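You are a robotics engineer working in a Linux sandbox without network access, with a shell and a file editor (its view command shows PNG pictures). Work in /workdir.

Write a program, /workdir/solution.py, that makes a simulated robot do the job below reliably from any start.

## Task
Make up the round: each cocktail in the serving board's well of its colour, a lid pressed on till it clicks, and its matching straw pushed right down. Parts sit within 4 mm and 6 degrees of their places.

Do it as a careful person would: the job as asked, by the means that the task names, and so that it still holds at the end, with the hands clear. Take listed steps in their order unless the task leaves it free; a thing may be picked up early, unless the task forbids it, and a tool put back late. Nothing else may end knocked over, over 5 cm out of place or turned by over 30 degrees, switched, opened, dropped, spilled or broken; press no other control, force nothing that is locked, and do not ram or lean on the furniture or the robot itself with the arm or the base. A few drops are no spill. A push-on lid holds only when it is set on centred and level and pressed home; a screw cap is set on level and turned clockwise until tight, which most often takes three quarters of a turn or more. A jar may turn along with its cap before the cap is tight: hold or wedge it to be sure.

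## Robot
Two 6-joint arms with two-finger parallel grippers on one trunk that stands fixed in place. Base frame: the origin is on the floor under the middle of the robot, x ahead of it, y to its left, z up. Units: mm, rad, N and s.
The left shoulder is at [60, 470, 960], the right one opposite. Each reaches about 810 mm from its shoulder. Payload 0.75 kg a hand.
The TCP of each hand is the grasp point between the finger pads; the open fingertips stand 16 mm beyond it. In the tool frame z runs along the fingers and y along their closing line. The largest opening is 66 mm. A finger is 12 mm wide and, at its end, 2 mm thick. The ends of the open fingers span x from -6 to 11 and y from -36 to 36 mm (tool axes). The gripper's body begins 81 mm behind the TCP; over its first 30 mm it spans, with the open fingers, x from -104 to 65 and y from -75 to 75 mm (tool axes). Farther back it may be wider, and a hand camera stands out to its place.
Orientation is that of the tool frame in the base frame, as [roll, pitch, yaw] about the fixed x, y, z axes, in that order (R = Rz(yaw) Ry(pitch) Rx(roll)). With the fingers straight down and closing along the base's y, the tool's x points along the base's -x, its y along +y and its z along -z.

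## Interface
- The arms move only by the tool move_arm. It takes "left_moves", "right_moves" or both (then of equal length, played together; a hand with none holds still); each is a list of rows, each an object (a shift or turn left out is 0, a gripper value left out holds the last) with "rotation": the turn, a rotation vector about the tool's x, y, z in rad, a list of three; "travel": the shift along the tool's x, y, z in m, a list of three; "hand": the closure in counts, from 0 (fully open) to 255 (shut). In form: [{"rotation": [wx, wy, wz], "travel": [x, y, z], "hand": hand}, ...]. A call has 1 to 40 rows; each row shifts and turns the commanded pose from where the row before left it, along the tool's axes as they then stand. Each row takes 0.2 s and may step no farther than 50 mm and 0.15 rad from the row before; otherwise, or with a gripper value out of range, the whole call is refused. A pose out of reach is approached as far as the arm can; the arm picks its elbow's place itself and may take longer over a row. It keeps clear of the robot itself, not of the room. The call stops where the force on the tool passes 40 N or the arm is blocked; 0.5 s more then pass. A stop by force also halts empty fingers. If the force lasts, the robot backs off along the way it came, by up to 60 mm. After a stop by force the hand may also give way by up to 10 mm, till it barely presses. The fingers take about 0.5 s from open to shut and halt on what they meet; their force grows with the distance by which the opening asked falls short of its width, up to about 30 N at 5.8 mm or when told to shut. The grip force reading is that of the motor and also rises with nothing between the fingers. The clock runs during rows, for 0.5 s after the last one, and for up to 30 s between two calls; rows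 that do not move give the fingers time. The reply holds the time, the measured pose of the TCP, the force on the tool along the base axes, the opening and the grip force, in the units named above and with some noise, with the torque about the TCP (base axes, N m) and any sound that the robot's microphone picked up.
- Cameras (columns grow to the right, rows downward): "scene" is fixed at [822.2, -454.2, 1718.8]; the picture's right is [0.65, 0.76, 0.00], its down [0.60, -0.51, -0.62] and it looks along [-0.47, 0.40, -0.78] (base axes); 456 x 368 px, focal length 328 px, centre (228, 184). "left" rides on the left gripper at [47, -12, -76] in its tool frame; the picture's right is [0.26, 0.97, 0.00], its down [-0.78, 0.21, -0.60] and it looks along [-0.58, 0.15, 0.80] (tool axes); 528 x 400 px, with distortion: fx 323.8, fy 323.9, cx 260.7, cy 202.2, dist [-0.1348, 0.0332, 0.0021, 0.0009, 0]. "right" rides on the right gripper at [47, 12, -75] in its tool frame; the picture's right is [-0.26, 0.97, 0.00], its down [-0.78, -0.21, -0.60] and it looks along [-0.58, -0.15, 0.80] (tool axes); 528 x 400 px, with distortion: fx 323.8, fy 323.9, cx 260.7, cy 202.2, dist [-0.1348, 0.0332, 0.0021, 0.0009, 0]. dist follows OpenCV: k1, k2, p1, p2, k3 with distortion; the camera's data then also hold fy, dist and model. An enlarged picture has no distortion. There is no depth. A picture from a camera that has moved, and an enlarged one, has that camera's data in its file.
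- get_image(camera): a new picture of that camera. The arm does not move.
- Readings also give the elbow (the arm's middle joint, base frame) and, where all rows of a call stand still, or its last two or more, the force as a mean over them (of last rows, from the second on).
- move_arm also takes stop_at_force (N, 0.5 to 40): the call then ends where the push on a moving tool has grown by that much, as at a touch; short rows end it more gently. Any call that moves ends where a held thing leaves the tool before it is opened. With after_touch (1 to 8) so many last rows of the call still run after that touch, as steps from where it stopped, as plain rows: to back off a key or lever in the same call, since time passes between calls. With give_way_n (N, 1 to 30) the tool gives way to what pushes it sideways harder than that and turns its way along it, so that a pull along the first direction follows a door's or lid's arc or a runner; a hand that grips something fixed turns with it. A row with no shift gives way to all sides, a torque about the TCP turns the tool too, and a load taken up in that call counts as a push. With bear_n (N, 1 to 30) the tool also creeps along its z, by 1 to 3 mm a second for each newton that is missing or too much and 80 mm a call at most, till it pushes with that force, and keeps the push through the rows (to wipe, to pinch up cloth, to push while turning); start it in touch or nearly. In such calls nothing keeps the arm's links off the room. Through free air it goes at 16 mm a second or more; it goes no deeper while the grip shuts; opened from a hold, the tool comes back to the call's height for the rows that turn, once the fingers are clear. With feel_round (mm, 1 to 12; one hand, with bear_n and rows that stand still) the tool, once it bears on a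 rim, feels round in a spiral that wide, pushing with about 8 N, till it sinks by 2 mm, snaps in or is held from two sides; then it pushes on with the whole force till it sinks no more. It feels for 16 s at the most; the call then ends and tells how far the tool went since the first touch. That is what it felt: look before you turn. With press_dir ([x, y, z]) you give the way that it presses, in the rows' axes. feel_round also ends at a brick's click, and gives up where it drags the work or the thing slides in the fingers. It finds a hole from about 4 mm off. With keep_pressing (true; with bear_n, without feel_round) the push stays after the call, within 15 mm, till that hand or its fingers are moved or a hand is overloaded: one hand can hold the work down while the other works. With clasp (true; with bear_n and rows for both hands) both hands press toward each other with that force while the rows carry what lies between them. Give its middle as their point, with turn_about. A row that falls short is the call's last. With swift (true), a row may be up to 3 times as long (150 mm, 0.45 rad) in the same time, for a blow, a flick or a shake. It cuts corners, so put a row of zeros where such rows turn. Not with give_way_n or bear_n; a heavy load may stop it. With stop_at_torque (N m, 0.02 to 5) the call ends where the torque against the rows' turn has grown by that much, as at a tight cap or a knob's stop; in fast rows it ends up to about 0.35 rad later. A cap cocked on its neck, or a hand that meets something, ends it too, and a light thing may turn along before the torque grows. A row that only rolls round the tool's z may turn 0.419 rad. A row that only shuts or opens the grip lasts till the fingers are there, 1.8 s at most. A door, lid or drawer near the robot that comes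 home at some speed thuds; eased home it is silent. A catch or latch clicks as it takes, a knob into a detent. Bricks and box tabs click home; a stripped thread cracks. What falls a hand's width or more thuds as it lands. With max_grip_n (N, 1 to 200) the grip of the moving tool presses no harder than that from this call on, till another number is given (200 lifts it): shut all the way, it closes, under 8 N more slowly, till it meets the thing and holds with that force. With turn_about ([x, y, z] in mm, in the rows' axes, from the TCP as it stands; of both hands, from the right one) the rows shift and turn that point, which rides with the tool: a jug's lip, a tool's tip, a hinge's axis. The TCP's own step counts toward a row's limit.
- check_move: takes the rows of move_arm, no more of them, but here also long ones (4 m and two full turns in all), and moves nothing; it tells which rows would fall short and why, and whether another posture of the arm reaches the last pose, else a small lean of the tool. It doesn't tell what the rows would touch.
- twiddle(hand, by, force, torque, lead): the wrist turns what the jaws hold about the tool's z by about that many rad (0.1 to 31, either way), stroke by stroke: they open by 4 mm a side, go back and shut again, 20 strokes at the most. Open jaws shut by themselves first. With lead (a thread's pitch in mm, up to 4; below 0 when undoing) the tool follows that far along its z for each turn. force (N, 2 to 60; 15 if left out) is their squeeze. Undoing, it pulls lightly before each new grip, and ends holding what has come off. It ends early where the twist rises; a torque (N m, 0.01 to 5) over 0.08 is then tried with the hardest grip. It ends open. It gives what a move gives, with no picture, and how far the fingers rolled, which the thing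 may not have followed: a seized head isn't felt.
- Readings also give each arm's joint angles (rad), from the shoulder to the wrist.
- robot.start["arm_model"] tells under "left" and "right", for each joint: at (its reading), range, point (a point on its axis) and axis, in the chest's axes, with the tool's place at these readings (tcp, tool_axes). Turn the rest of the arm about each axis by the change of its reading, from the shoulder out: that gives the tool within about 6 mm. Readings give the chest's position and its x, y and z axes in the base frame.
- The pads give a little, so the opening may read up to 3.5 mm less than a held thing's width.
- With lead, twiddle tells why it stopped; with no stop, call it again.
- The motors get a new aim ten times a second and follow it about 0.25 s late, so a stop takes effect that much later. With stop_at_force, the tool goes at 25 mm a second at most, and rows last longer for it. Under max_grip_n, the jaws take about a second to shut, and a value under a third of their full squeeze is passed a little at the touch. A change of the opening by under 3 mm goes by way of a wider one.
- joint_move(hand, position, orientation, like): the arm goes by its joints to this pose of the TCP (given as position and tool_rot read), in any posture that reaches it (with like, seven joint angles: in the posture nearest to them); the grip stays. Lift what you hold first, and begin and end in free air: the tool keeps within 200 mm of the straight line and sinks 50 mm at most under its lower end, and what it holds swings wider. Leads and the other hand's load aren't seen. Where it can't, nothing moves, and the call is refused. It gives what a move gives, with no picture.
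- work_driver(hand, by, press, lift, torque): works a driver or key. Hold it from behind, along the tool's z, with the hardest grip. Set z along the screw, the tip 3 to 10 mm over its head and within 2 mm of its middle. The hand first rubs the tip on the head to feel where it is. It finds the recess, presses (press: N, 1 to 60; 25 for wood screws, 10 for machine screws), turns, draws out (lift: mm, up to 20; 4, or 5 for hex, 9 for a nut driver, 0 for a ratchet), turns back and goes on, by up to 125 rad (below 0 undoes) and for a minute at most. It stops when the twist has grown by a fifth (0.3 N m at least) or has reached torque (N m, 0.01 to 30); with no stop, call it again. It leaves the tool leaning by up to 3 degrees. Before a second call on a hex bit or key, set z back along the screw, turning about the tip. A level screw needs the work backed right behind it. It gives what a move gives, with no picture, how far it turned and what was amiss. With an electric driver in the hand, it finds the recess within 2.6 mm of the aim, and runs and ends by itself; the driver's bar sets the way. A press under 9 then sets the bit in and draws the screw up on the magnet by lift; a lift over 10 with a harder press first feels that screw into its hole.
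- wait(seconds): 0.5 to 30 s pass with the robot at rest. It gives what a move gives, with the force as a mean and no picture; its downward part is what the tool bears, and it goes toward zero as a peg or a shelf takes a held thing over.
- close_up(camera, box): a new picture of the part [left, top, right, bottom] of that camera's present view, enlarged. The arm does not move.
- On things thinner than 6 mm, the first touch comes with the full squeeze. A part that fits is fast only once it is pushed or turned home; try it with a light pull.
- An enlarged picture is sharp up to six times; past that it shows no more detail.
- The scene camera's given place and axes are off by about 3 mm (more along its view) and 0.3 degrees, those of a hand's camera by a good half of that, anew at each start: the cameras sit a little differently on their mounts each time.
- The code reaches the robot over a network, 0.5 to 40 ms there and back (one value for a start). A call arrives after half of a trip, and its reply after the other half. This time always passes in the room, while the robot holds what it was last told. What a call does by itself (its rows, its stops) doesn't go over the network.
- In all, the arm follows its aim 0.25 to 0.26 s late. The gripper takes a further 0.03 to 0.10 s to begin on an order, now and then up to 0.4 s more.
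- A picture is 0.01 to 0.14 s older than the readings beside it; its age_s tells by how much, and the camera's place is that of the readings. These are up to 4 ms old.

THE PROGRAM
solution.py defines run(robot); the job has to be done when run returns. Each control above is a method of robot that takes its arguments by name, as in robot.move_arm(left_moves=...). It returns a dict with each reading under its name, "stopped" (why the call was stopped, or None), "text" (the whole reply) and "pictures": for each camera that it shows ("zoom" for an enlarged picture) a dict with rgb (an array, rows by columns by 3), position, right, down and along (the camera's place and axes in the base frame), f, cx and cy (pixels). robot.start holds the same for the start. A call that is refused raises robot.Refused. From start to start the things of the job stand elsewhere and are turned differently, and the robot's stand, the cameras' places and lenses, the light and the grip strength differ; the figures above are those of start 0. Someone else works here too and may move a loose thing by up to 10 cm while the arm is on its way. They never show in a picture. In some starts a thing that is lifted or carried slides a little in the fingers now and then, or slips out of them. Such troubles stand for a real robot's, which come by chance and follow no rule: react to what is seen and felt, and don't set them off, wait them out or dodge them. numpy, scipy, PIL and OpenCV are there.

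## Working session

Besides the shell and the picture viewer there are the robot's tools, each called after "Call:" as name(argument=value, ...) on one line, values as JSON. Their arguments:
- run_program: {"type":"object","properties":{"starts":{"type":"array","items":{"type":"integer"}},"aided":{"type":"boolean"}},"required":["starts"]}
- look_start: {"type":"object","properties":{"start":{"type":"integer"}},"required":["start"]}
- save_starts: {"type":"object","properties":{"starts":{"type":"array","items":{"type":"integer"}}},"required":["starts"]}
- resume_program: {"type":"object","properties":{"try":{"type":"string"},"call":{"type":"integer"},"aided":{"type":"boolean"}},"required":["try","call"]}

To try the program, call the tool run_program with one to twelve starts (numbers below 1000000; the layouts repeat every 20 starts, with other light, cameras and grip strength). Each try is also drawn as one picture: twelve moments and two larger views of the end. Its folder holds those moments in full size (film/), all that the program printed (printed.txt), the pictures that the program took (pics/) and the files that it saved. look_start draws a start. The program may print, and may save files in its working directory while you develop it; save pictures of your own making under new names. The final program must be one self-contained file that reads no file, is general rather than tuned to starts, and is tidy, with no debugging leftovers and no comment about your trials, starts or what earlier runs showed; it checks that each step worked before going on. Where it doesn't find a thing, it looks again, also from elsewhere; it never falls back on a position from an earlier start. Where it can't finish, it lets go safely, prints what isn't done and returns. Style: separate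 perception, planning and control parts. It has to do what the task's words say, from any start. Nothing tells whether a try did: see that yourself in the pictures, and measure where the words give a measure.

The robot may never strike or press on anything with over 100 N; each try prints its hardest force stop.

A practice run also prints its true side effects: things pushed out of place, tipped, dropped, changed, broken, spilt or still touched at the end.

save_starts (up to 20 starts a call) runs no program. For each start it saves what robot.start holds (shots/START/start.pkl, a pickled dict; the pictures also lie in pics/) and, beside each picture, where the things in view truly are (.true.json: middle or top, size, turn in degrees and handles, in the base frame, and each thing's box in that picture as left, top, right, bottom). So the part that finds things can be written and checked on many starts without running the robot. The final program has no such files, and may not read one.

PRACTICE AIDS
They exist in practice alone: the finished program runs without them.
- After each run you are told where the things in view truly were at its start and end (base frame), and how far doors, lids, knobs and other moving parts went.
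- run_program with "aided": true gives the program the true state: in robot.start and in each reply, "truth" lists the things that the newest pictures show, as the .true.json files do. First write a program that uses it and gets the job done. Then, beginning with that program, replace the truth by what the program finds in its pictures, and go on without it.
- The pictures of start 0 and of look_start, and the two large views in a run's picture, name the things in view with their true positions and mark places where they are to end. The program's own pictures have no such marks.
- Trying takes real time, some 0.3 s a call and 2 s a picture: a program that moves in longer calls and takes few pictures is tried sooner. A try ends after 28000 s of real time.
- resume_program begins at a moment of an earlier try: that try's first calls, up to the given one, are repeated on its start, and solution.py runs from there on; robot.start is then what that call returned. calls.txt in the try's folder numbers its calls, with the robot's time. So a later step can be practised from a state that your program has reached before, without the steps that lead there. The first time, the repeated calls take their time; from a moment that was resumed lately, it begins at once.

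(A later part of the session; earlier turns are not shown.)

```bash
cd /workdir; cat src/h_job.py dev/debug.py; ls runs; ls runs/015_start0 | head -30
```

```text
# ======================================================================================
# The job
# ======================================================================================


class Job:
    PATIENCE = 25  # fresh looks at the table
    TRIES = 6      # setbacks with one thing; at every third it is put back

    def __init__(self, robot):
        self.hands = {side: Hand(robot.start, side) for side in SIDES}
        self.arms = {hand: Arm(robot, self.hands, side) for side, hand in self.hands.items()}
        self.cameras = Cameras(robot, self.hands)
        self.world = World(self.cameras)
        self.planner = Planner(self.world)
        self.sighted = set()
        self.clicked = set()
        self.in_hand = {}
        self.setbacks = Counter()

    # ---------------------------------------------------------------- state of the round

    def seated(self, colour):
        cup, board = self.world.cups[colour], self.world.board
        return cup in self.world.things and cup.carrier is board and well_place(board, colour).holds(cup)

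    def lid_on(self, colour):
        """The lid that has clicked onto a colour's cup, if any."""
        cup = self.world.cups[colour]
        return next((lid for lid in self.clicked if lid in self.world.things and lid.carrier is cup), None)

    def straw_in(self, colour):
        straw, lid = self.world.straws[colour], self.lid_on(colour)
        return bool(lid) and straw in self.world.things and straw.carrier is lid and straw_place(lid).holds(straw)

    def undone(self):
        steps = (("cocktail is not in its well", self.seated), ("cocktail has no lid pressed on", self.lid_on),
                 ("straw is not pushed down", self.straw_in))
        return [f"the {colour} {text}" for text, done in steps for colour in COLOURS if not done(colour)]

    def wanted(self):
        """Step by step, what is left to do: pairs of the things that would serve and their place."""
        world = self.world
        yield [([world.cups[c]], well_place(world.board, c)) for c in COLOURS if not self.seated(c)]
        loose = [lid for lid in world.lids if lid not in map(self.lid_on, COLOURS)]
        yield [([lid for lid in loose if lid.carrier is world.cups[c]] or loose, lid_place(world.cups[c]))
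               for c in COLOURS if self.seated(c) and not self.lid_on(c)]
        yield [([world.straws[c]], straw_place(self.lid_on(c))) for c in COLOURS
               if self.lid_on(c) and not self.straw_in(c)]

    def next_errand(self):
        """An errand of the earliest step that is still open, or None."""
        usable = [thing for thing in self.world.things if self.setbacks[thing] < self.TRIES]
        for step in self.wanted():
            errands = [cheapest(self.planner.bring(thing, place) for thing in things if thing in usable)
                       for things, place in step]
            errands = [errand for errand in errands if errand.cost < math.inf]
            if errands:
                return max(errands, key=self.planner.urgency)
        return None

    # ---------------------------------------------------------------- looking

    def travel(self, hand, goal):
        if norm(hand.pose.step_to(goal) * [1, 1, 1, 200, 200, 200]) > 20:
            self.arms[hand].move(*self.planner.route(hand, goal), pace=22 if hand in self.in_hand else 32)

    def make_way(self, errand):
        """Sends the idle hand to where it is out of the way and can watch."""
        idle = self.planner.other(errand.hand)
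        self.travel(idle, self.planner.post(errand))
        self.arms[idle].open_to(FULL_GAP)

    def hand_view(self, hand):
        """A picture from a hand, or None as long as it is not known where that hand truly is."""
        view = self.cameras.take(hand.side)
        if hand in self.sighted or self.world.sight_hand(view):
            self.sighted.add(hand)
            return view
        return None

    def survey(self):
        """Finds the things from the scene camera, and with the hands' cameras those that it misses."""
        free = [hand for hand in self.hands.values() if hand not in self.in_hand]
        for hand in sorted(free, key=lambda hand: abs(hand.pose.pos[1])):
            self.travel(hand, self.planner.rest(hand))
            self.arms[hand].open_to(FULL_GAP)
        views = self.cameras.tiles()
        self.world.survey(views)
        if len(self.sighted) < 2:
            self.world.reconcile(views + [view for view in map(self.hand_view, free) if view])
        else:
            self.world.look(views)
        for hand in free:
            for pose in self.planner.lookouts(hand):
                if self.world.missing or hand not in self.sighted:
                    self.travel(hand, pose)
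                    view = self.hand_view(hand)
                    if view and self.world.look([view]):
                        self.world.survey([view])
            self.travel(hand, self.planner.rest(hand))
        if self.world.board not in self.world.things or len(self.sighted) < 2:
            raise Trouble("the serving board was not found")

    def watch(self, thing, place, support=None):
        """Measures a thing and its place from all three cameras."""
        ends = np.array([place.pose.apply(UP * place.depth), thing.pose.pos, thing.pose.apply(UP * thing.height)])
        centre, radius = (ends.min(0) + ends.max(0)) / 2, norm(np.ptp(ends, axis=0)) / 2 + 45
        views = [self.cameras.enlarge("scene", centre, radius)]
        views += [self.cameras.enlarge(side, centre, radius) if norm(hand.pose.pos - centre) > 170
                  else self.cameras.take(side) for side, hand in self.hands.items()]
        if not self.world.look(views, thing, support):
            raise Trouble(f"the {thing} or its place is not where it should be")

    # ---------------------------------------------------------------- handling

    def pick(self, errand):
        hand, thing, hold, arm = errand.hand, errand.thing, errand.hold, self.arms[errand.hand]
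        grasp, giver = thing.pose.inverse() @ errand.take, self.arms.get(thing.carrier)
        arm.open_to(hold.opening)
        self.travel(hand, backed_off(errand.take))
        for distance, level, height in ((STANDOFF, 1.5, 3.0), (0.0, 1.0, 2.0)):
            if not self.world.look([self.cameras.take(hand.side)], thing):
                raise Trouble(f"the {thing} is not where it was")
            arm.settle(backed_off(thing.pose @ grasp, distance), level, height, 1.5 * DEG)
            if distance:
                arm.move(thing.pose @ grasp, pace=14)
        arm.open_to(0)
        if not hold.width - 5 < hand.gap < hold.width + 4:
            raise Trouble(f"the {thing} was not gripped")
        thing.put(thing.pose, hand, HELD)
        self.clicked.discard(thing)
        self.in_hand[hand] = errand
        if giver:
            del self.in_hand[giver.hand]
            giver.open_to(hold.opening)
            giver.move(backed_off(giver.hand.pose, 1.5 * STANDOFF), pace=14)
        elif not errand.place.guides(thing):
            arm.move(hand.pose.moved(UP * LIFT), pace=14)

    def check_grip(self, errand):
        """Makes sure that the thing is still held, and notes where along it the pinch now is."""
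        if errand.hand.gap < errand.hold.width / 2:
            raise Trouble(f"the {errand.thing} slipped out of the fingers")
        errand.hold = replace(errand.hold, height=errand.thing.seat.local(errand.hold.pinch)[2])

    def line_up(self, errand):
        """Brings the held thing right over its place. Returns the tool pose for any height over it."""
        hand, thing, place, arm = errand.hand, errand.thing, errand.place, self.arms[errand.hand]
        pose = thing.pose if place.guides(thing) else self.planner.delivery(errand)
        if pose is None:
            raise Trouble(f"the {arm} cannot bring the {thing} to its place")

        def tool(height):
            spin = rotation(turn_between(thing.pose.axis, place.pose.axis)) @ thing.pose.rot
            return Pose(place.pose.apply(UP * height), spin) @ thing.seat.inverse()

        if place.guides(thing):
            return tool
        over = Pose(place.pose.apply(UP * place.entry), pose.rot) @ thing.seat.inverse()
        arm.move(*self.planner.route(hand, over.moved(UP * 5))[:-1], pace=22)
        for _ in range(5):
            self.check_grip(errand)
            self.watch(thing, place, place.carrier)
            aside, above = place.miss(thing)
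            close = aside < 3 and above < place.entry + 8 and norm(thing.pose.axis - place.pose.axis) < 2 * DEG
            if close or place.in_air:
                return tool
            arm.move(tool(np.clip(above, place.entry, place.entry + 20)), tool(place.entry + 3), pace=14)
            arm.settle(tool(place.entry + 2), 1.5, 3.0, 1.2 * DEG)
        raise Trouble(f"the {thing} could not be lined up")

    def is_home(self, errand):
        if isinstance(errand.place.carrier, Cup):
            return "snap" in self.arms[errand.hand].sounds
        aside, above = errand.place.miss(errand.thing)
        return aside < 5 and above < errand.place.short_by(errand.hold) + 3.5

    def sink(self, errand, tool):
        """Lowers the lined-up thing and presses it home; tells whether it got there."""
        thing, place, arm = errand.thing, errand.place, self.arms[errand.hand]
        self.check_grip(errand)
        short_by = place.short_by(errand.hold)
        if not place.guides(thing):
            arm.move(tool(place.depth + 4), pace=9)
            arm.settle(tool(place.depth + 3), 0.8, 2.5)
        for height in [h for h in (place.depth - 14, place.depth / 2) if h > short_by + 15] + [short_by + 2]:
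            if height < place.miss(thing)[1]:
                arm.move(tool(height), pace=9)
                if place.miss(thing)[1] > height + 9:
                    return False
        if short_by:
            return True
        click = isinstance(place.carrier, Cup)
        for force in (2.0, 4.0, 6.0, 9.0) + (13.0, 18.0) * click:
            aside = flat(tool(0).pos - errand.hand.pose.pos)
            if click and norm(aside) > 1.2 and not self.is_home(errand):
                arm.move(errand.hand.pose.moved(0.8 * aside))
            arm.press(force)
            if self.is_home(errand) and (click or place.miss(thing)[1] < 1.2) and (force > 2 or not place.carrier):
                break
        home = self.is_home(errand)
        arm.press(0.0)
        return home

    def release(self, errand, pose, carrier):
        """Lets go of a thing, which comes to rest at a pose on a carrier, and backs off."""
        arm = self.arms[errand.hand]
        errand.thing.put(pose, carrier, SEATED if carrier else STANDING)
        del self.in_hand[errand.hand]
        arm.open_to(errand.hold.opening)
        arm.move(backed_off(errand.hand.pose), pace=14)

    def leave_at_place(self, errand):
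        thing, place = errand.thing, errand.place
        if isinstance(place.carrier, Cup):
            self.clicked.add(thing)
        off = np.clip(flat(place.pose.local(thing.pose.pos)), -1, 1)
        self.release(errand, place.pose @ Pose(off), place.carrier)

    def deliver(self, errand):
        thing, place, arm = errand.thing, errand.place, self.arms[errand.hand]
        for _ in range(3):
            arm.sounds = ""
            tool = self.line_up(errand)
            if self.sink(errand, tool):
                self.check_grip(errand)
                self.leave_at_place(errand)
                return self.watch(thing, place)
            arm.move(tool(place.entry + 5), pace=9)
        raise Trouble(f"the {thing} does not go home")

    def carry_out(self, errand):
        """Does an errand, and the other hand's part after it if it ends at a station."""
        thing, giving = errand.thing, isinstance(errand.thing.carrier, Hand)
        try:
            if errand.hand not in self.in_hand:
                if not giving:
                    self.make_way(errand)
                self.pick(errand)
            if giving:
                self.make_way(errand)
            if errand.place.in_air:
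                self.line_up(errand)
            else:
                self.deliver(errand)
            onward = errand.place is not errand.goal and self.planner.errand(
                self.planner.other(errand.hand), thing, errand.goal)
            if onward and onward.cost == math.inf:
                raise Trouble(f"the {thing} cannot be taken over")
        except Trouble:
            self.setbacks[thing] += 1
            self.planner.discourage(errand)
            raise
        if onward:
            self.carry_out(onward)

    def put_back(self, errand):
        """Frees a hand: sets its thing down where it came from, or else on the table."""
        hand, thing, arm = errand.hand, errand.thing, self.arms[errand.hand]
        origin = errand.origin
        if origin.pos[2] > CLUTTER_TOP:
            spot = min(self.planner.stations(thing) or [errand.goal], key=lambda s: norm(s.pose.pos - origin.pos))
            origin = Pose(spot.pose.pos, origin.rot)
        tool = origin @ thing.seat.inverse()
        self.travel(hand, tool.moved(UP * LIFT))
        arm.settle(tool.moved(UP * LIFT))
        arm.move(tool, pace=9)
        arm.settle(tool, 2.0, 1.5, tries=2)
        self.release(errand, origin, None)
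        self.world.lose(thing)

    # ---------------------------------------------------------------- the whole

    def regroup(self):
        """After a trouble: takes stock of what the hands hold, and gets them clear of the things."""
        for hand, arm in self.arms.items():
            arm.press(0.0)
            errand = self.in_hand.get(hand)
            if errand and hand.gap < errand.hold.width / 2:
                del self.in_hand[hand]
                self.world.lose(errand.thing)
                errand.thing.put(errand.thing.pose, None, STANDING)
            elif errand and not errand.place.in_air and self.is_home(errand):
                self.leave_at_place(errand)
            elif errand:
                aside, above = errand.place.miss(errand.thing)
                if aside < 15 and above < errand.place.entry:
                    arm.move(hand.pose.moved(UP * (errand.place.entry + 5 - above)), pace=9)
            if hand not in self.in_hand and self.planner.clearance(hand.balls) < 20:
                arm.open_to(max(hand.gap, min(hand.gap + 15, FULL_GAP) if arm.closure == 255 else 0))
                arm.move(backed_off(hand.pose), pace=14)

    def work(self):
        """Does all that can be done from what is known; tells whether there was anything."""
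        busy = bool(self.in_hand)
        for errand in list(self.in_hand.values()):
            if self.setbacks[errand.thing] % 3 == 0:
                self.put_back(errand)
                return True
            self.carry_out(errand)
        while errand := self.next_errand():
            self.setbacks[errand.thing] += self.planner.tried[errand.thing] > 1
            self.planner.tried[errand.thing] += 1
            self.carry_out(errand)
            busy = True
        return busy

    def make_round(self):
        """Works until a fresh look at the table finds nothing more to do."""
        for _ in range(self.PATIENCE):
            try:
                self.regroup()
                self.survey()
                if not self.work():
                    return
            except Trouble as trouble:
                print("Trouble:", trouble)

    def let_go(self):
        for hand, arm in self.arms.items():
            try:
                if hand in self.in_hand:
                    self.put_back(self.in_hand[hand])
                self.travel(hand, self.planner.rest(hand))
            except Trouble as trouble:
                print("Trouble:", trouble)


def run(robot):
    job = Job(robot)
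    job.make_round()
    job.let_go()
    for line in job.undone():
        print("Not done:", line)


# ---- development hooks (not part of the final program)
import time as _t, pickle as _p
np.set_printoptions(precision=1,suppress=True,linewidth=200)
_S={'n':0,'truth':None,'clock':0,'log':open('log.txt','w'),'pics':0}
def _log(*a): print(f"{_S['clock']:6.1f}",*a,file=_S['log'],flush=True)
def _draw(fit,view):
    im=view.rgb.copy()
    for s in fit.sights([view]):
        m,c=s.measure(3)
        for p,a,b in zip(s.pixels,m,c):
            cv2.circle(im,tuple(int(v*16) for v in p-8/16),12,(0,255,0) if abs(a)<1.5 and b>.3 else (255,0,255),-1,cv2.LINE_AA,4)
    return im
def _save(fit,views):
    H=max(v.rgb.shape[0] for v in views)
    im=np.hstack([np.pad(_draw(fit,v),((0,H-v.rgb.shape[0]),(0,0),(0,0))) for v in views])
    cv2.imwrite(f"f{_S['n']:03}.jpg",im[...,::-1],[1,88]);_S['n']+=1
def _tr(t):
    c=t.pose.apply(UP*t.height/2);o=f"{t} {c} ln{t.pose.lean/DEG:.1f}"
    key={Cup:f'{t.colour} cocktail',Lid:'cup lid',Straw:f'{t.colour} straw',Board:'serving board',Stand:'straw stand'}[type(t)]
    x=[x for x in _S['truth'] or [] if x['name']==key]
    if x:x=min(x,key=lambda x:norm(c-x['centre']));o+=f" T{x['centre']-c}/{x['tilt']}"
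    return o
def _wrap(cls,name,after):
    f=getattr(cls,name)
    def g(self,*a,**k):
        r=f(self,*a,**k);after(self,r,*a,**k);return r
    setattr(cls,name,g)
def _before(cls,name,before):
    f=getattr(cls,name)
    def g(self,*a,**k):
        before(self,*a,**k);return f(self,*a,**k)
    setattr(cls,name,g)
def _look(w,r,views,thing=None,support=None):
    f=w.fit(views);m=[(str(t),*f.match([t])) for t in w.things if t not in(thing,support)]
    _log(f" look f{_S['n']}",'ok' if r else 'FAILED',*[_tr(t)+' m'+','.join('%.2f/%d'%f.match([t],[v]) for v in views) for t in (thing,support) if t],*['[%s %.2f/%d]'%x for x in m if x[1]<.4 and x[2]>=40]);_save(f,views)
_wrap(World,'look',_look)
_wrap(World,'slide',lambda w,r,s,v:r and _log('  slide',r))
def _survey(w,r,views):
    f=w.fit(views);_log(f" survey f{_S['n']} missing",[str(t) for t in w.missing],' '.join('%.2f'%f.match([t])[0] for t in w.things));_save(f,views)
_wrap(World,'survey',_survey);_wrap(World,'reconcile',_survey)
_wrap(World,'sight_hand',lambda w,r,v:(_log(f" sight f{_S['n']}",r,v.mount.side,v.mount.read.step_to(v.mount.pose)*[1,1,1,57,57,57],'%.2f/%d'%w.fit([v]).match()),_save(w.fit([v]),[v])))
_before(Job,'pick',lambda j,e:_log('PICK',e.hand.side,e.thing,f'cost {e.cost:.1f} tilt {180-e.take.lean/DEG:.0f} az {azimuth_of(e.take)/DEG:.0f} h {e.hold.height}','to',e.place.carrier,e.place.pose.pos,e.place is e.goal))
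_before(Job,'sink',lambda j,e,t:_log('  sink from',e.place.pose.local(e.thing.pose.pos),'gap',e.hand.gap,'pinch %.1f'%e.hold.height))
_wrap(Job,'sink',lambda j,r,e,t:_log('  sunk',r,e.place.pose.local(e.thing.pose.pos),j.arms[e.hand].sounds))
_wrap(Job,'deliver',lambda j,r,e:_log('  placed',e.place.pose.local(e.thing.pose.pos),'holds',e.place.holds(e.thing)))
_before(Job,'put_back',lambda j,e:_log('PUT BACK',e.thing))
_wrap(Job,'regroup',lambda j,r:_log('REGROUP',[str(e.thing) for e in j.in_hand.values()]))
def _pr(a,r,f):
    e=_S['job'].in_hand.get(a.hand)
    if e:_log(f'   press {f}',e.place.pose.local(e.thing.pose.pos),np.array(_S['last'].get(a.side+'_mean force',0)))
_wrap(Arm,'press',_pr)
_before(Job,'make_round',lambda j:_S.update(job=j))
_ti=Trouble.__init__
def _tinit(self,*a): Exception.__init__(self,*a);_log('TROUBLE',*a)
Trouble.__init__=_tinit
class _Robot:
    def __init__(s,r): s.r=r;s.start=r.start;s.Refused=r.Refused
    def __getattr__(s,name):
        def g(**k):
            r=getattr(s.r,name)(**k)
            if r.get('truth') and r.get('pictures'):_S['truth']=r['truth']
            _S['clock']=r.get('clock',_S['clock']);_S['pics']+=bool(r.get('pictures'))
            x=[l for l in r['text'].split('\n') if l.strip() and not l.startswith(('clock','left_','right_','chest')) and 'joints allow' not in l] if name=='move_arm' else []
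            if name=='move_arm':_S['last']=r
            if x:_log('   TEXT',x)
            return r
        return g
_run=run
def run(robot):
    t=_t.time();c=_t.process_time()
    try:_run(_Robot(robot))
    finally:_log(f"END real {_t.time()-t:.0f} cpu {_t.process_time()-c:.0f} pics {_S['pics']}")
002_start1
003_start4
004_start5
005_start0
006_start0
006_start3
007_start0
008_start0
009_start0
010_start0
011_start0
011_start1
012_start1
013_start1
014_start1
015_start0
015_start1
015_start4
015_start7
calls.txt
f000.jpg
f001.jpg
f002.jpg
f003.jpg
f004.jpg
f005.jpg
f006.jpg
f007.jpg
f008.jpg
f009.jpg
f010.jpg
f011.jpg
f012.jpg
f013.jpg
f014.jpg
f015.jpg
f016.jpg
f017.jpg
f018.jpg
f019.jpg
f020.jpg
f021.jpg
f022.jpg
f023.jpg
f024.jpg
f025.jpg
f026.jpg
f027.jpg
f028.jpg
```

```bash
cd /workdir; cut -c1-220 runs/015_start0/log.txt | grep -v "press " | head -150
```

```text
   2.6 REGROUP []
  12.8  survey f0 missing [] 0.98 0.92 0.95 0.91 0.96 0.90 0.94 0.90 0.89 0.89 0.93 0.95 0.83 0.97
  12.8  sight f1 True left [ 3.  -7.2  6.6 -1.5 -0.9  1.1] 0.88/1361
  12.8  sight f2 True right [ 0.2 -3.2 -1.4  0.  -0.7 -0.4] 0.89/1330
  12.8  survey f3 missing [] 0.97 0.91 0.91 0.84 0.97 0.88 0.93 0.86 0.86 0.87 0.92 0.86 0.89 0.91
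  36.7 PICK right teal cup cost 4.1 tilt 25 az 35 h 52.0 to None [373.1  27.  850. ] False
  41.1  look f4 ok teal cup [ 504.2 -260.4  889. ] ln0.0 T[-1.2  6.4 -0. ]/0 m0.89/126
  45.2  look f5 ok teal cup [ 504.2 -260.5  889. ] ln0.0 T[-1.2  6.5 -0. ]/0 m0.86/125
  55.5  look f6 ok teal cup [374.7  28.7 986.1] ln0.8 T[-2.7  4.3 -0.1]/1 m0.92/64,0.75/77,0.93/99
  59.9  look f7 ok teal cup [372.3  26.9 897.1] ln0.8 T[-2.3  5.1  0.9]/0 m0.75/67,0.86/83,0.82/101
  59.9   sink from [-0.8  0.5  8.1] gap 52.6 pinch 50.3
  66.7   sunk True [-0.7  0.3  0.6] 
  69.5  look f8 ok teal cup [372.1  27.2 889. ] ln0.0 T[-2.1  4.8  0. ]/0 m0.79/87,0.92/128,0.91/118
  69.5   placed [-1.   0.3 -0. ] holds False
  74.5 PICK left teal cup cost 0.0 tilt 25 az -55 h 52.0 to board [475.3 131.6 855.8] True
  77.7  look f9 ok teal cup [372.   27.4 889. ] ln0.0 T[-2.   4.6  0. ]/0 m0.92/120
  79.8  look f10 ok teal cup [371.8  27.3 889. ] ln0.0 T[-1.8  4.7  0. ]/0 m0.84/128
  88.8  look f11 ok teal cup [472.9 129.8 988. ] ln0.5 T[-2.9  5.2 -0. ]/1 m0.97/88,0.95/94,0.86/56 board [470.6   1.8 863.8] ln0.0 T[-2.6  5.2  0.2]/0 m1.00/149,0.97/102,1.00/160
  92.5  look f12 ok teal cup [475.6 131.6 925.1] ln0.6 T[-3.6  5.4  0.9]/1 m0.90/86,0.98/95,0.98/49 board [470.7   1.8 863.8] ln0.0 T[-2.7  5.2  0.2]/0 m0.99/109,1.00/55,1.00/122
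  92.5   sink from [ 0.3 -0.1 30.4] gap 51.5 pinch 50.0
  97.5   sunk False [ 6.6 -4.7 16.6] 
 101.0  look f13 ok teal cup [474.3 131.5 987.7] ln1.2 T[-4.3  5.5  0.3]/3 m0.80/87,0.54/94,0.71/52 board [467.9   2.8 863.8] ln0.0 T[-2.9  6.2  0.2]/0 m1.00/150,1.00/93,1.00/160
 105.0  look f14 ok teal cup [471.5 132.4 925.7] ln1.0 T[-4.5  5.6  0.3]/2 m0.82/88,0.77/96,0.88/49 board [467.9   3.  863.8] ln0.0 T[-2.9  6.   0.2]/0 m1.00/109,1.00/55,1.00/122
 105.0   sink from [ 0.8 -0.5 30.9] gap 51.5 pinch 50.0
 113.0   sunk True [-1.3  0.5  0.3] 
 116.7  look f15 ok teal cup [468.6 132.8 894.7] ln0.2 T[-3.6  5.2  0.3]/0 m0.90/106,0.98/106,0.84/98
 116.7   placed [-1.2  0.2 -0.1] holds True
 121.8 PICK right yellow cup cost 0.9 tilt 35 az -10 h 52.0 to board [475.9  46.8 855.8] True
 127.1  look f16 FAILED yellow cup [ 380.4 -350.6  889. ] ln0.0 T[ 28.6 -53.4  -0. ]/0 m0.03/118
 127.1 TROUBLE the yellow cup is not where it was
 131.6 REGROUP []
 141.2  survey f17 missing [] 0.97 0.94 0.86 0.92 0.93 0.96 0.89 0.89 0.90 0.86 0.75 0.85 0.95 0.94
 141.2  look f18 ok
 150.4 PICK right yellow cup cost 1.1 tilt 40 az -20 h 52.0 to board [475.9  46.7 855.8] True
 156.4  look f19 ok yellow cup [ 410.2 -409.6  889. ] ln0.0 T[-1.2  5.6 -0. ]/0 m0.95/118
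 160.2  look f20 ok yellow cup [ 410.1 -409.5  889. ] ln0.0 T[-1.1  5.5 -0. ]/0 m0.80/116
 171.8  look f21 ok yellow cup [484.1  43.9 981.9] ln1.2 T[-4.1  5.1  0.1]/1 m0.82/68,0.87/85,0.78/87 board [467.8   2.9 863.8] ln0.0 T[-2.8  6.1  0.2]/0 m0.97/152,0.99/201,0.50/2
 175.8  look f22 ok yellow cup [476.   46.8 927.7] ln0.8 T[-3.   5.2  0.3]/1 m0.92/66,0.85/87,0.80/89 board [467.8   3.  863.8] ln0.0 T[-2.8  6.   0.2]/0 m0.96/113,0.94/111,0.94/32
 175.8   sink from [ 0.3  0.6 32.9] gap 51.8 pinch 51.4
 187.3   sunk True [-0.9 -1.   0.2] 
 190.3  look f23 ok yellow cup [475.   45.7 894.9] ln0.3 T[-3.   5.3  0.1]/0 m0.91/81,0.92/106,0.86/106
 190.3   placed [-0.8 -1.1  0.1] holds True
 190.3 PICK right red cup cost 0.0 tilt 25 az 12 h 52.0 to board [481.8 -39.3 855.8] True
 197.2  look f24 ok red cup [ 515.8 -370.   889. ] ln0.0 T[-1.8  6.  -0. ]/0 m0.97/118
 200.1  look f25 ok red cup [ 515.7 -369.9  889. ] ln0.0 T[-1.7  5.9 -0. ]/0 m0.91/128
 211.4  look f26 ok red cup [485.4 -38.9 987.2] ln0.4 T[-3.4  5.9 -0.2]/0 m0.77/62,0.88/73,0.95/95 board [467.6   2.8 863.8] ln0.0 T[-2.6  5.2  0.2]/0 m0.96/204,0.94/158,0.95/44
 215.1  look f27 ok red cup [483.  -40.2 927.2] ln0.2 T[-3.   5.2 -0.2]/0 m0.87/61,0.92/62,0.92/97 board [467.6   2.8 863.8] ln0.0 T[-2.6  5.2  0.2]/0 m0.94/112,0.95/117,0.93/54
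 215.1   sink from [ 1.2 -0.8 32.3] gap 51.8 pinch 50.7
 222.8   sunk True [-0.7 -1.6  0.1] 
 226.5  look f28 ok red cup [481.3 -40.6 894.6] ln0.2 T[-3.3  5.6  0.4]/0 m0.85/68,0.85/104,0.86/106
 226.5   placed [-0.5 -1.  -0.2] holds True
 231.1 PICK right purple cup cost 0.0 tilt 25 az 33 h 52.0 to board [ 487.8 -125.4  855.8] True
 234.7  look f29 ok purple cup [ 398.1 -246.6  889. ] ln0.0 T[-2.1  5.6  0. ]/0 m0.99/118
 237.6  look f30 ok purple cup [ 398.1 -246.7  889. ] ln0.0 T[-2.1  5.7  0. ]/0 m0.89/128
 245.1  look f31 ok purple cup [ 490.  -123.   987.9] ln0.3 T[-3.   6.   0.1]/0 m0.97/65,0.91/70,0.98/97 board [467.4   2.8 863.8] ln0.0 T[-3.4  5.2  0.2]/0 m0.93/152,0.85/101,0.88/32
 249.1  look f32 ok purple cup [ 488.9 -125.5  927.5] ln0.3 T[-2.9  5.5  0.5]/0 m0.97/65,0.87/67,0.96/97 board [467.4   2.7 863.8] ln0.0 T[-3.4  5.3  0.2]/0 m0.84/64,0.85/71,1.00/34
 249.1   sink from [ 1.1 -0.1 32.7] gap 52.9 pinch 51.5
 256.0   sunk True [-1.1  0.6 -0. ] 
 259.3  look f33 ok purple cup [ 486.6 -124.7  894.6] ln0.2 T[-2.6  5.7  0.4]/0 m0.80/80,0.91/98,0.93/106
 259.3   placed [-1.4  0.6 -0.2] holds True
 281.4 PICK left lid cost 6.2 tilt 20 az -37 h 20.0 to None [369.6  25.9 850. ] False
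 286.0  look f34 ok lid [376.1 233.3 862.1] ln0.0 T[-4.1  4.7 -0.1]/0 m0.95/129
 291.8  look f35 ok lid [375.6 233.7 862.1] ln0.0 T[-3.6  4.3 -0.1]/0 m0.83/123
 299.3  look f36 ok lid [371.6  25.9 961.7] ln0.3 T[-3.6  5.1 -0.7]/0 m0.80/109,0.89/102,0.82/93
 304.8  look f37 ok lid [370.9  26.6 871.8] ln0.6 T[-3.9  5.4  0.2]/1 m0.81/110,0.82/99,0.88/86
 304.8   sink from [1.4 0.6 9.7] gap 17.3 pinch 19.5
 311.8   sunk True [ 1.6 -0.5  1.6] 
 314.7  look f38 ok lid [371.4  25.6 862.1] ln0.0 T[-3.4  5.4 -0.1]/0 m0.95/132,0.96/130,0.90/135
 314.7   placed [ 1.8 -0.3 -0. ] holds False
 320.7 PICK right lid cost 2.2 tilt 15 az 58 h 20.0 to purple cup [ 486.  -124.6  928.3] True
 325.4  look f39 ok lid [371.3  25.7 862.1] ln0.0 T[-3.3  5.3 -0.1]/0 m0.90/124
 328.4  look f40 ok lid [371.2  25.6 862.1] ln0.0 T[-3.2  5.4 -0.1]/0 m0.88/119
 337.6  look f41 ok lid [ 488.5 -124.5  982.7] ln1.3 T[-3.5  5.5 -0.7]/1 m0.95/64,0.77/94,0.86/99 purple cup [ 486.8 -125.1  894.6] ln0.2 T[-2.8  6.1  0.4]/0 m0.89/55,0.88/94,1.00/8 [lid 0.00/50] [yellow cup 0.39/82]
 341.7  look f42 ok lid [ 486.8 -125.3  953.3] ln0.8 T[-2.8  6.3 -0.3]/1 m0.92/62,0.79/94,0.88/97 purple cup [ 486.5 -124.9  894.5] ln0.2 T[-2.5  5.9  0.5]/0 m0.64/14,0.80/46,1.00/4
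 341.7   sink from [ 0.2 -0.7 13.4] gap 17.6 pinch 19.4
 346.8    TEXT ['heard: snap']
 349.2   sunk True [ 0.8 -0.5  0.7] snap
 352.9  look f43 ok lid [ 486.9 -125.2  940.5] ln0.1 T[-2.9  6.2 -0.5]/0 m0.91/127,0.97/136,0.95/134
 352.9   placed [ 0.4 -0.3  0.5] holds True
 363.6 PICK left lid cost 3.8 tilt 35 az -47 h 20.0 to red cup [481.5 -40.6 928. ] True
 368.9  look f44 ok lid [529.9 229.3 862.1] ln0.0 T[-4.9  5.7 -0.1]/0 m0.90/136
 372.8  look f45 ok lid [529.9 229.3 862.1] ln0.0 T[-4.9  5.7 -0.1]/0 m0.75/118
 384.1  look f46 ok lid [485.5 -41.2 976.9] ln1.0 T[-3.5  5.2  0.1]/1 m0.82/111,0.91/102,0.84/104 red cup [481.8 -40.7 894.7] ln0.1 T[-3.8  5.7  0.3]/0 m0.83/53,0.29/7,0.93/97
 386.4  look f47 ok lid [481.  -41.5 957.9] ln0.4 T[-4.   5.5 -0.9]/0 m0.81/111,0.92/107,0.81/108 red cup [481.5 -40.7 894.7] ln0.3 T[-3.5  5.7  0.3]/0 m0.65/37,0.89/9,0.90/58
 386.4   sink from [-0.5 -0.6 17.8] gap 17.3 pinch 21.2
 392.0    TEXT ['heard: snap']
 394.4   sunk True [-1.   1.   0.2] snap
 397.3  look f48 ok lid [480.7 -39.7 940.6] ln0.1 T[-3.7  5.7 -0.6]/0 m0.88/136,0.85/118,0.94/126
 397.3   placed [-0.8  1.1  0.4] holds True
 405.9 PICK left lid cost 2.2 tilt 20 az -17 h 20.0 to yellow cup [475.1  46.3 928. ] True
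 410.7  look f49 ok lid [533.7 325.  862. ] ln0.0 T[-4.7  5.  -0. ]/0 m0.92/128
 412.6  look f50 ok lid [533.8 324.9 862. ] ln0.0 T[-4.8  5.1 -0. ]/0 m0.83/120
 423.3  look f51 ok lid [480.8  44.2 977.1] ln0.9 T[-3.8  4.8 -0.1]/1 m0.76/108,0.79/99,0.67/95 yellow cup [475.4  45.6 894.7] ln0.2 T[-3.4  5.4  0.3]/0 m0.91/55,0.46/13,0.89/105 [lid 0.24/49]
 427.0  look f52 ok lid [475.6  45.4 955.4] ln0.8 T[-3.6  5.6 -0.4]/1 m0.81/111,0.79/100,0.67/94 yellow cup [475.2  45.8 894.6] ln0.3 T[-3.2  5.2  0.4]/0 m0.56/34,0.92/13,0.77/62
 427.0   sink from [ 0.7 -0.2 15.3] gap 17.6 pinch 17.8
 436.2    TEXT ['heard: snap']
 438.8   sunk True [-0.6  1.1  0.5] snap
 441.7  look f53 ok lid [475.1  46.9 940.4] ln0.1 T[-4.1  5.1 -0.4]/0 m0.91/136,0.88/130,0.88/130
 441.7   placed [-0.3  1.2  0.3] holds True
 441.7 PICK left lid cost 2.2 tilt 20 az -19 h 20.0 to teal cup [468.8 132.9 928.4] True
 449.4  look f54 ok lid [393.1 356.4 862.1] ln0.0 T[-5.1  4.6 -0.1]/0 m0.93/123
 452.4  look f55 ok lid [393.2 356.3 862.1] ln0.0 T[-4.2  4.7 -0.1]/0 m0.82/121
 462.3  look f56 ok lid [471.8 132.3 976.1] ln0.3 T[-3.8  4.7 -0.1]/0 m0.77/111,0.82/97,0.70/77 teal cup [468.6 132.6 895. ] ln0.1 T[-3.6  5.4  0. ]/0 m0.78/58,0.38/13,0.91/76 [lid 0.39/64]
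 465.4  look f57 ok lid [469.  132.6 955.7] ln0.4 T[-4.   4.4 -0.7]/0 m0.83/109,0.78/101,0.75/71 teal cup [468.6 132.7 894.9] ln0.2 T[-3.6  5.3  0.1]/0 m0.83/35,0.33/12,0.82/50
 465.4   sink from [ 0.7 -0.1 15.4] gap 17.3 pinch 18.1
 478.4    TEXT ['heard: snap']
 480.2   sunk True [-0.2 -0.1  0.4] snap
 483.1  look f58 ok lid [468.5 132.4 940.4] ln0.1 T[-3.5  4.6 -0.4]/0 m0.92/136,0.81/136,0.96/103
 483.1   placed [-0.  -0.3  0.1] holds True
 491.0 PICK left purple straw cost 10.2 tilt 75 az -51 h 128.0 to lid [ 486.6 -124.7  860. ] True
 498.8  look f59 ok purple straw [446.6 463.4 926. ] ln0.2 T[-5.6  3.6 -0. ]/0 m1.00/37 [lid 0.32/77]
 501.9  look f60 ok purple straw [446.7 463.3 926.1] ln0.2 T[-5.7  3.7 -0.1]/0 m0.97/34
 517.9  look f61 ok purple straw [ 465.2 -108.6 1113.1] ln2.6 T[-3.2  4.6 -1.1]/3 m0.93/71,1.00/19,1.00/69 lid [ 487.  -124.8  940.6] ln0.3 T[-3.   5.8 -0.6]/0 m0.85/136,0.00/0,0.82/136
 523.6   slide -2.0
 523.6  look f62 ok purple straw [ 486.1 -124.5 1033.2] ln0.1 T[-2.1  5.5 -2.2]/0 m0.93/68,1.00/20,0.97/69 lid [ 487.  -124.7  940.5] ln0.2 T[-3.   5.7 -0.5]/0 m0.90/125,0.00/0,0.80/133
 523.6   sink from [ -0.8   0.3 103.1] gap 6.1 pinch 128.8
 536.8   sunk True [-0.3  0.2 -0.5] 
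 539.6  look f63 ok purple straw [ 486.9 -124.4  930.2] ln0.0 T[-2.9  5.4 -0.2]/0 m0.97/31,1.00/31,1.00/31
 539.6   placed [-0.2  0.4  0.1] holds True
 539.6 PICK left red straw cost 4.3 tilt 50 az -65 h 128.0 to lid [480.9 -39.5 860. ] True
 553.7  look f64 ok red straw [501.4 503.1 925.7] ln0.5 T[-6.4  4.9  0.3]/0 m1.00/44
 558.0  look f65 ok red straw [501.8 502.  926. ] ln0.7 T[-6.8  6.  -0. ]/0 m1.00/40
 572.5   slide -3.0
 572.5  look f66 ok red straw [ 474.   -37.5 1050. ] ln1.1 T[-3.   4.5  1. ]/1 m0.83/70,1.00/24,1.00/8 lid [480.7 -39.3 940.4] ln0.2 T[-3.7  5.3 -0.4]/0 m0.91/134,0.00/0,0.85/61
 575.2   slide -4.0
 575.2  look f67 ok red straw [ 480.7  -40.1 1035.9] ln1.1 T[-2.7  4.1  0.1]/1 m0.72/71,0.96/24,0.97/32 lid [480.7 -39.3 940.4] ln0.1 T[-3.7  5.3 -0.4]/0 m0.90/125,0.00/0,0.84/62
 575.2   sink from [  1.1  -1.7 105.9] gap 6.5 pinch 129.9
 586.9   sunk True [-1.1 -0.1 -0.8] 
 589.7  look f68 ok red straw [480.3 -39.5 930.2] ln0.1 T[-3.3  4.5 -0.2]/0 m0.77/31,1.00/31,0.83/6
 589.7   placed [-0.8 -0.1  0.2] holds True
 595.0 PICK left yellow straw cost 0.0 tilt 35 az -5 h 128.0 to lid [475.4  47.4 860.1] True
 600.8   slide 3.0
 600.8  look f69 ok yellow straw [417.  441.7 928.6] ln0.5 T[-4.   5.3 -2.6]/0 m1.00/45
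 604.0  look f70 ok yellow straw [417.6 441.7 928.2] ln0.4 T[-4.6  5.3 -2.2]/0 m0.94/48
 617.3   slide -3.0
 617.3  look f71 ok yellow straw [ 480.6   49.3 1047.8] ln1.0 T[-3.6  4.7 -1.8]/1 m0.96/67,1.00/31,0.93/69 lid [475.2  47.  940.4] ln0.2 T[-4.2  5.  -0.4]/0 m0.89/132,0.00/0,0.90/136
 621.6   slide -2.0
 621.6  look f72 ok yellow straw [ 474.6   46.8 1033.2] ln0.6 T[-3.6  5.2 -1.2]/1 m0.92/71,1.00/30,0.90/69 lid [475.2  47.1 940.4] ln0.2 T[-4.2  4.9 -0.4]/0 m0.93/126,0.00/0,0.84/135
 621.6   sink from [ -0.   -0.8 103.2] gap 6.5 pinch 128.1
 634.9   sunk True [ 0.6 -0.6  0.9] 
 637.7  look f73 ok yellow straw [475.2  47.2 929.6] ln0.5 T[-4.2  5.8  0.4]/0 m0.84/31,1.00/31,1.00/31
 637.7   placed [ 0.3 -0.2 -0.4] holds True
 637.7 PICK left teal straw cost 0.0 tilt 35 az 2 h 128.0 to lid [469.  132.2 859.9] True
 644.6   slide 3.0
 644.6  look f74 ok teal straw [472.8 483.5 927.5] ln0.4 T[-5.8  3.5 -1.5]/0 m1.00/43
 648.9  look f75 ok teal straw [473.3 483.7 927.4] ln0.3 T[-6.3  3.3 -1.4]/0 m1.00/50
 661.2   slide -2.0
 661.2  look f76 ok teal straw [ 468.5  135.1 1047.7] ln0.6 T[-3.5  3.9 -1.7]/1 m0.96/68,0.97/32,1.00/44 lid [468.7 132.2 940.3] ln0.3 T[-3.7  4.8 -0.3]/0 m0.93/136,0.00/0,0.95/65
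 664.4   slide -2.0
 664.4  look f77 ok teal straw [ 469.4  131.4 1032.4] ln0.9 T[-4.4  4.6 -1.4]/1 m0.93/69,1.00/31,1.00/59 lid [468.8 132.2 940.3] ln0.2 T[-3.8  4.8 -0.3]/0 m0.94/126,0.00/0,0.91/66
```

```bash
cd /workdir; cat dev/util.py dev/sv.py; sed -n 1,105p dev/mock.py; ls runs/015_start1/pics | head; ls runs/015_start1/pics | wc -l; head -20 runs/015_start1/calls.txt | cut -c1-200
```

```text
import sys,pickle,json;sys.path.insert(0,'/workdir/dev')
from sol import *
np.set_printoptions(precision=1,suppress=True,linewidth=220)
def rd(r,s): return Pose(r[s+'_position'],Rotation.from_euler('xyz',r[s+'_tool_rot']).as_matrix())
def draw(fit,view,k=2,things=None):
    im=cv2.resize(view.rgb,None,fx=k,fy=k,interpolation=cv2.INTER_CUBIC)
    for s in fit.sights([view],things):
        m,c=s.measure(3)
        for p,a,b in zip(s.pixels,m,c):
            cv2.circle(im,tuple(int(v*16) for v in p*k-.5),int(16*max(1,k*.6)),(0,255,0) if abs(a)<1.2 and b>.3 else (255,0,255),-1,cv2.LINE_AA,4)
    return im
def mont(ims,n,f='view/a.png'):
    H=max(i.shape[0] for i in ims); W=max(i.shape[1] for i in ims)
    o=np.zeros((H*((len(ims)+n-1)//n),W*n,3),np.uint8)
    for k,i in enumerate(ims): o[k//n*H:k//n*H+i.shape[0],k%n*W:k%n*W+i.shape[1]]=i
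    cv2.imwrite('/workdir/'+f,o[...,::-1])
def true_things(T):
    out=[]
    for t in T:
        n=t['name']
        if 'size' not in t: continue
        p=Pose(np.array(t['centre'])-[0,0,t['size'][2]/2],rotation([0,0,t['yaw']*DEG]))
        if n=='serving board': out.append(Board(p,('teal','yellow','red','purple')))
        elif n=='straw stand': out.append(Stand(p))
        elif n=='cup lid': out.append(Lid(p))
        elif n.endswith('cocktail'): out.append(Cup(p,n.split()[0]))
        elif n.endswith(' straw'): out.append(Straw(p,n.split()[0]))
    return out
def finger_balls(pose,gap=66):
    b=[]
    for s in(-1,1):
        for z in np.arange(12,-85,-6.):
            t=3+(16-z)*.14
            for x in (-1,1): b.append([2.5+x*(4+(16-z)*.06),s*(gap/2+t*.9),z,t+2])
    b=np.array(b);b[:,:3]=pose.apply(b[:,:3]);return b
from pl import *
class R: pass
def report(W,T):
    o=[]
    for t in W.all:
        c=[u for u in T if type(u) is type(t) and u.colour==t.colour]
        if t not in W.things:o.append(f'NO {t}'+('' if c else '(unseen)'));continue
        if c:
            d=min(norm(u.pose.pos-t.pose.pos) for u in c)
            if d>12:o.append(f'BAD {t} {d:.0f}')
    return o
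if __name__=='__main__':
  for k in map(int,sys.argv[1:]):
    r=R();r.start=pickle.load(open(f'../shots/{k}/start.pkl','rb'));T=truth(k);t0=time.time()
    hands={s:Hand(r.start,s) for s in SIDES};C=Cameras(r,hands);W=World(C);v=C.whole['scene']
    W.survey([v]);print(k,report(W,T),W.board.order[0],f'{time.time()-t0:.0f}s')
"""kinematic mock: tests the planning logic with the truth; no vision, no sag"""
import sys,glob,time
from util import *
import sol
def raw(k):
    T={}
    for f in glob.glob(f'/workdir/shots/{k}/pics/*.true.json'):
        d=json.load(open(f))
        for t in (d if isinstance(d,list) else d.get('things',[])):
            if 'centre' in t: T[(t['name'],tuple(t['centre']))]=t
    return list(T.values())
class Clutter(Thing):
    def __init__(s,t):
        super().__init__(Pose(np.array(t['centre'])-[0,0,t['size'][2]/2],rotation([0,0,t['yaw']*DEG])));s.name=t['name']
        if abs(t['size'][0]-t['size'][1])<4: s.cones=(((t['size'][0]/2,)*2,(0,t['size'][2])),)
        else: s.block=tuple(t['size'])
    def __str__(s): return s.name
class Dummy: pass
class Mock:
    class Refused(Exception): pass
    def __init__(s,k,verbose=False):
        s.start=pickle.load(open(f'/workdir/shots/{k}/start.pkl','rb'));s.R=raw(k);s.v=verbose
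        s.pose={x:rd(s.start,x) for x in SIDES};s.gap={x:66. for x in SIDES};s.clock=0;s.job=None;s.worst={};s.calls=0
        s.clutter=[Clutter(t) for t in s.R if 'size' in t and not any(w in t['name'] for w in('board','stand','cocktail','straw','cup lid'))]
        s.heard=''
    def note(s,key,val,w=''):
        if val<s.worst.get(key,(99,))[0]: s.worst[key]=(val,f'{s.clock:.0f}{w}')
    def check(s,x):
        J=s.job;h=J.hands[x];o=J.hands['left' if x=='right' else 'right']
        B=h.arm_balls(s.pose[x],s.gap[x]);O=o.arm_balls(s.pose[o.side],s.gap[o.side])
        s.note('arms',(cdist(B[:,:3],O[:,:3])-B[:,3:]-O[:,3]).min())
        s.note('reach',h.linkage.spare_reach(s.pose[x]));s.note('wrist',h.linkage.joints(s.pose[x])[4]/DEG)
        held=[t for t in J.world.things if t.carrier is h]
        for t in J.world.things+s.clutter:
            if t.carrier in (h,o) or t is s.target.get(x): continue
            d=t.distance(B[:,:3])-B[:,3];s.note('hand:'+('clutter' if t in s.clutter else 'thing'),d.min(),f'{t}#{d.argmin()}')
            for c in held:
                if not isinstance(t,(Board,Stand)) and norm((t.pose.pos-(s.pose[x]@c.seat).pos)[:2])>6:
                    b=placed_balls(c.balls,s.pose[x]@c.seat);s.note('held:'+type(c).__name__,(t.distance(b[:,:3])-b[:,3]).min())
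    target={}
    def move_arm(s,left_moves=None,right_moves=None,**o):
        s.calls+=1
        for x,rows in(('left',left_moves),('right',right_moves)):
            for r in rows or []:
                assert norm(r['travel'])<=.0501 and norm(r['rotation'])<=.1501
                s.pose[x]=s.pose[x]@Pose(np.array(r['travel'])*1000,rotation(r['rotation']));s.clock+=.2
                g=66*(1-r['hand']/255);t=s.target.get(x)
                s.gap[x]=max(g,{Cup:52.2,Lid:17.3,Straw:6.5}[type(t)]) if t else g
                s.check(x)
        s.clock+=.5
        r={'stopped':None,'text':'','clock':s.clock}
        if s.heard: r['heard']=s.heard;s.heard=''
        for x in SIDES:
            r[x+'_position']=s.pose[x].pos;r[x+'_tool_rot']=Rotation.from_matrix(s.pose[x].rot).as_euler('xyz');r[x+'_finger_gap']=s.gap[x];r[x+'_ft_force']=[0,0,0]
        return r
Arm.SAG=np.zeros(6);Arm.PLAY=np.zeros(6);Arm.GIVE=np.zeros(6)
Cameras.take=lambda s,n:Dummy();Cameras.enlarge=lambda s,*a:Dummy();Cameras.seat_of=staticmethod(lambda p,h:Pose((0,0,0)))
World.look=lambda *a,**k:True;World.sight_hand=lambda *a:True;World.reconcile=lambda w,v:setattr(w,'nearest',min(t.pose.pos[0] for t in w.things))
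M=None
def survey(w,views):
    if w.things: return
    lids=iter(w.lids)
    T=true_things(M.R)
    for t in sorted(T,key=lambda t:isinstance(t,Straw)):
        m={Board:lambda:w.board,Stand:lambda:w.stand,Cup:lambda:w.cups[t.colour],Lid:lambda:next(lids),Straw:lambda:w.straws[t.colour]}[type(t)]()
        m.put(t.pose,w.stand if isinstance(t,Straw) else None,STANDING);w.things.append(m)
    w.board.arrange(('teal','yellow','red','purple'))
World.survey=survey
_press=Arm.press
def press(a,f,**o):
    J=M.job
    for t in J.world.things:
        if t.carrier is a.hand and f>1:
            p=M.place;d=p.miss(t)[1]
            if d>.1 and d<8: M.pose[a.side]=M.pose[a.side].moved(-UP*d);M.heard='snap' if isinstance(t,Lid) and p.carrier else ''
    return _press(a,f,**o)
Arm.press=press
_sink=Job.sink
def sink(j,e,*a,**k): M.place=e.place;return _sink(j,e,*a,**k)
Job.sink=sink
_pick=Job.pick
def pick(j,e):
    M.target[e.hand.side]=e.thing;M.log.append(f"{e.hand.side[0].upper()}{(e.thing.colour or '')[:1]}{type(e.thing).__name__[0]}{'' if e.place is e.goal else '*'}{e.cost:.0f}")
    if M.v:print(f'{M.clock:.0f} PICK',e.hand.side,e.thing,e.thing.pose.pos,f'cost {e.cost:.1f} tilt {180-e.take.lean/DEG:.0f} az {azimuth_of(e.take)/DEG:.0f} h {e.hold.height}',e.place.pose.pos)
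    return _pick(j,e)
Job.pick=pick
_route=Planner.route
def route(p,h,g,*a,**k):
    r=_route(p,h,g,*a,**k)
    if M.v:print('   route',h.side,h.pose.pos,*[x.pos if isinstance(x,Pose) else x[len(x)//2].pos for x in r])
    return r
Planner.route=route
_ti=Trouble.__init__
def _tinit(s,*a): Exception.__init__(s,*a);M.log.append('TROUBLE:'+a[0])
Trouble.__init__=_tinit
def one(k,v=False):
    global M
    M=Mock(k,v);M.log=[];M.target={};t=time.time()
    M.job=J=Job(M)
    try:J.make_round()
    except Trouble as e:print('  raised',e)
    print(k,' '.join(M.log),J.undone(),f'{M.clock:.0f}s {M.calls}c cpu{time.time()-t:.0f}','|',' '.join(f'{a} {b[0]:.0f}@{b[1]}' for a,b in sorted(M.worst.items())),flush=True)
if __name__=='__main__':
    ks=[int(a) for a in sys.argv[1:] if a!='v']
    for k in ks or range(20): one(k,'v' in sys.argv)
000_left.json
000_left.png
000_right.json
000_right.png
000_scene.json
000_scene.png
006_zoom.json
006_zoom.png
007_zoom.json
007_zoom.png
244
1 1.6 s move_arm
2 2.7 s move_arm
3 7.9 s move_arm
4 12.9 s move_arm
5 12.9 s close_up
6 12.9 s close_up
7 13.0 s close_up
8 13.0 s close_up
9 22.6 s get_image
10 25.8 s get_image
11 36.7 s move_arm
12 40.7 s move_arm
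13 40.7 s get_image
14 41.9 s move_arm
15 42.8 s move_arm
16 44.6 s move_arm
17 44.6 s get_image
18 45.8 s move_arm
19 46.7 s move_arm
20 48.3 s move_arm
```

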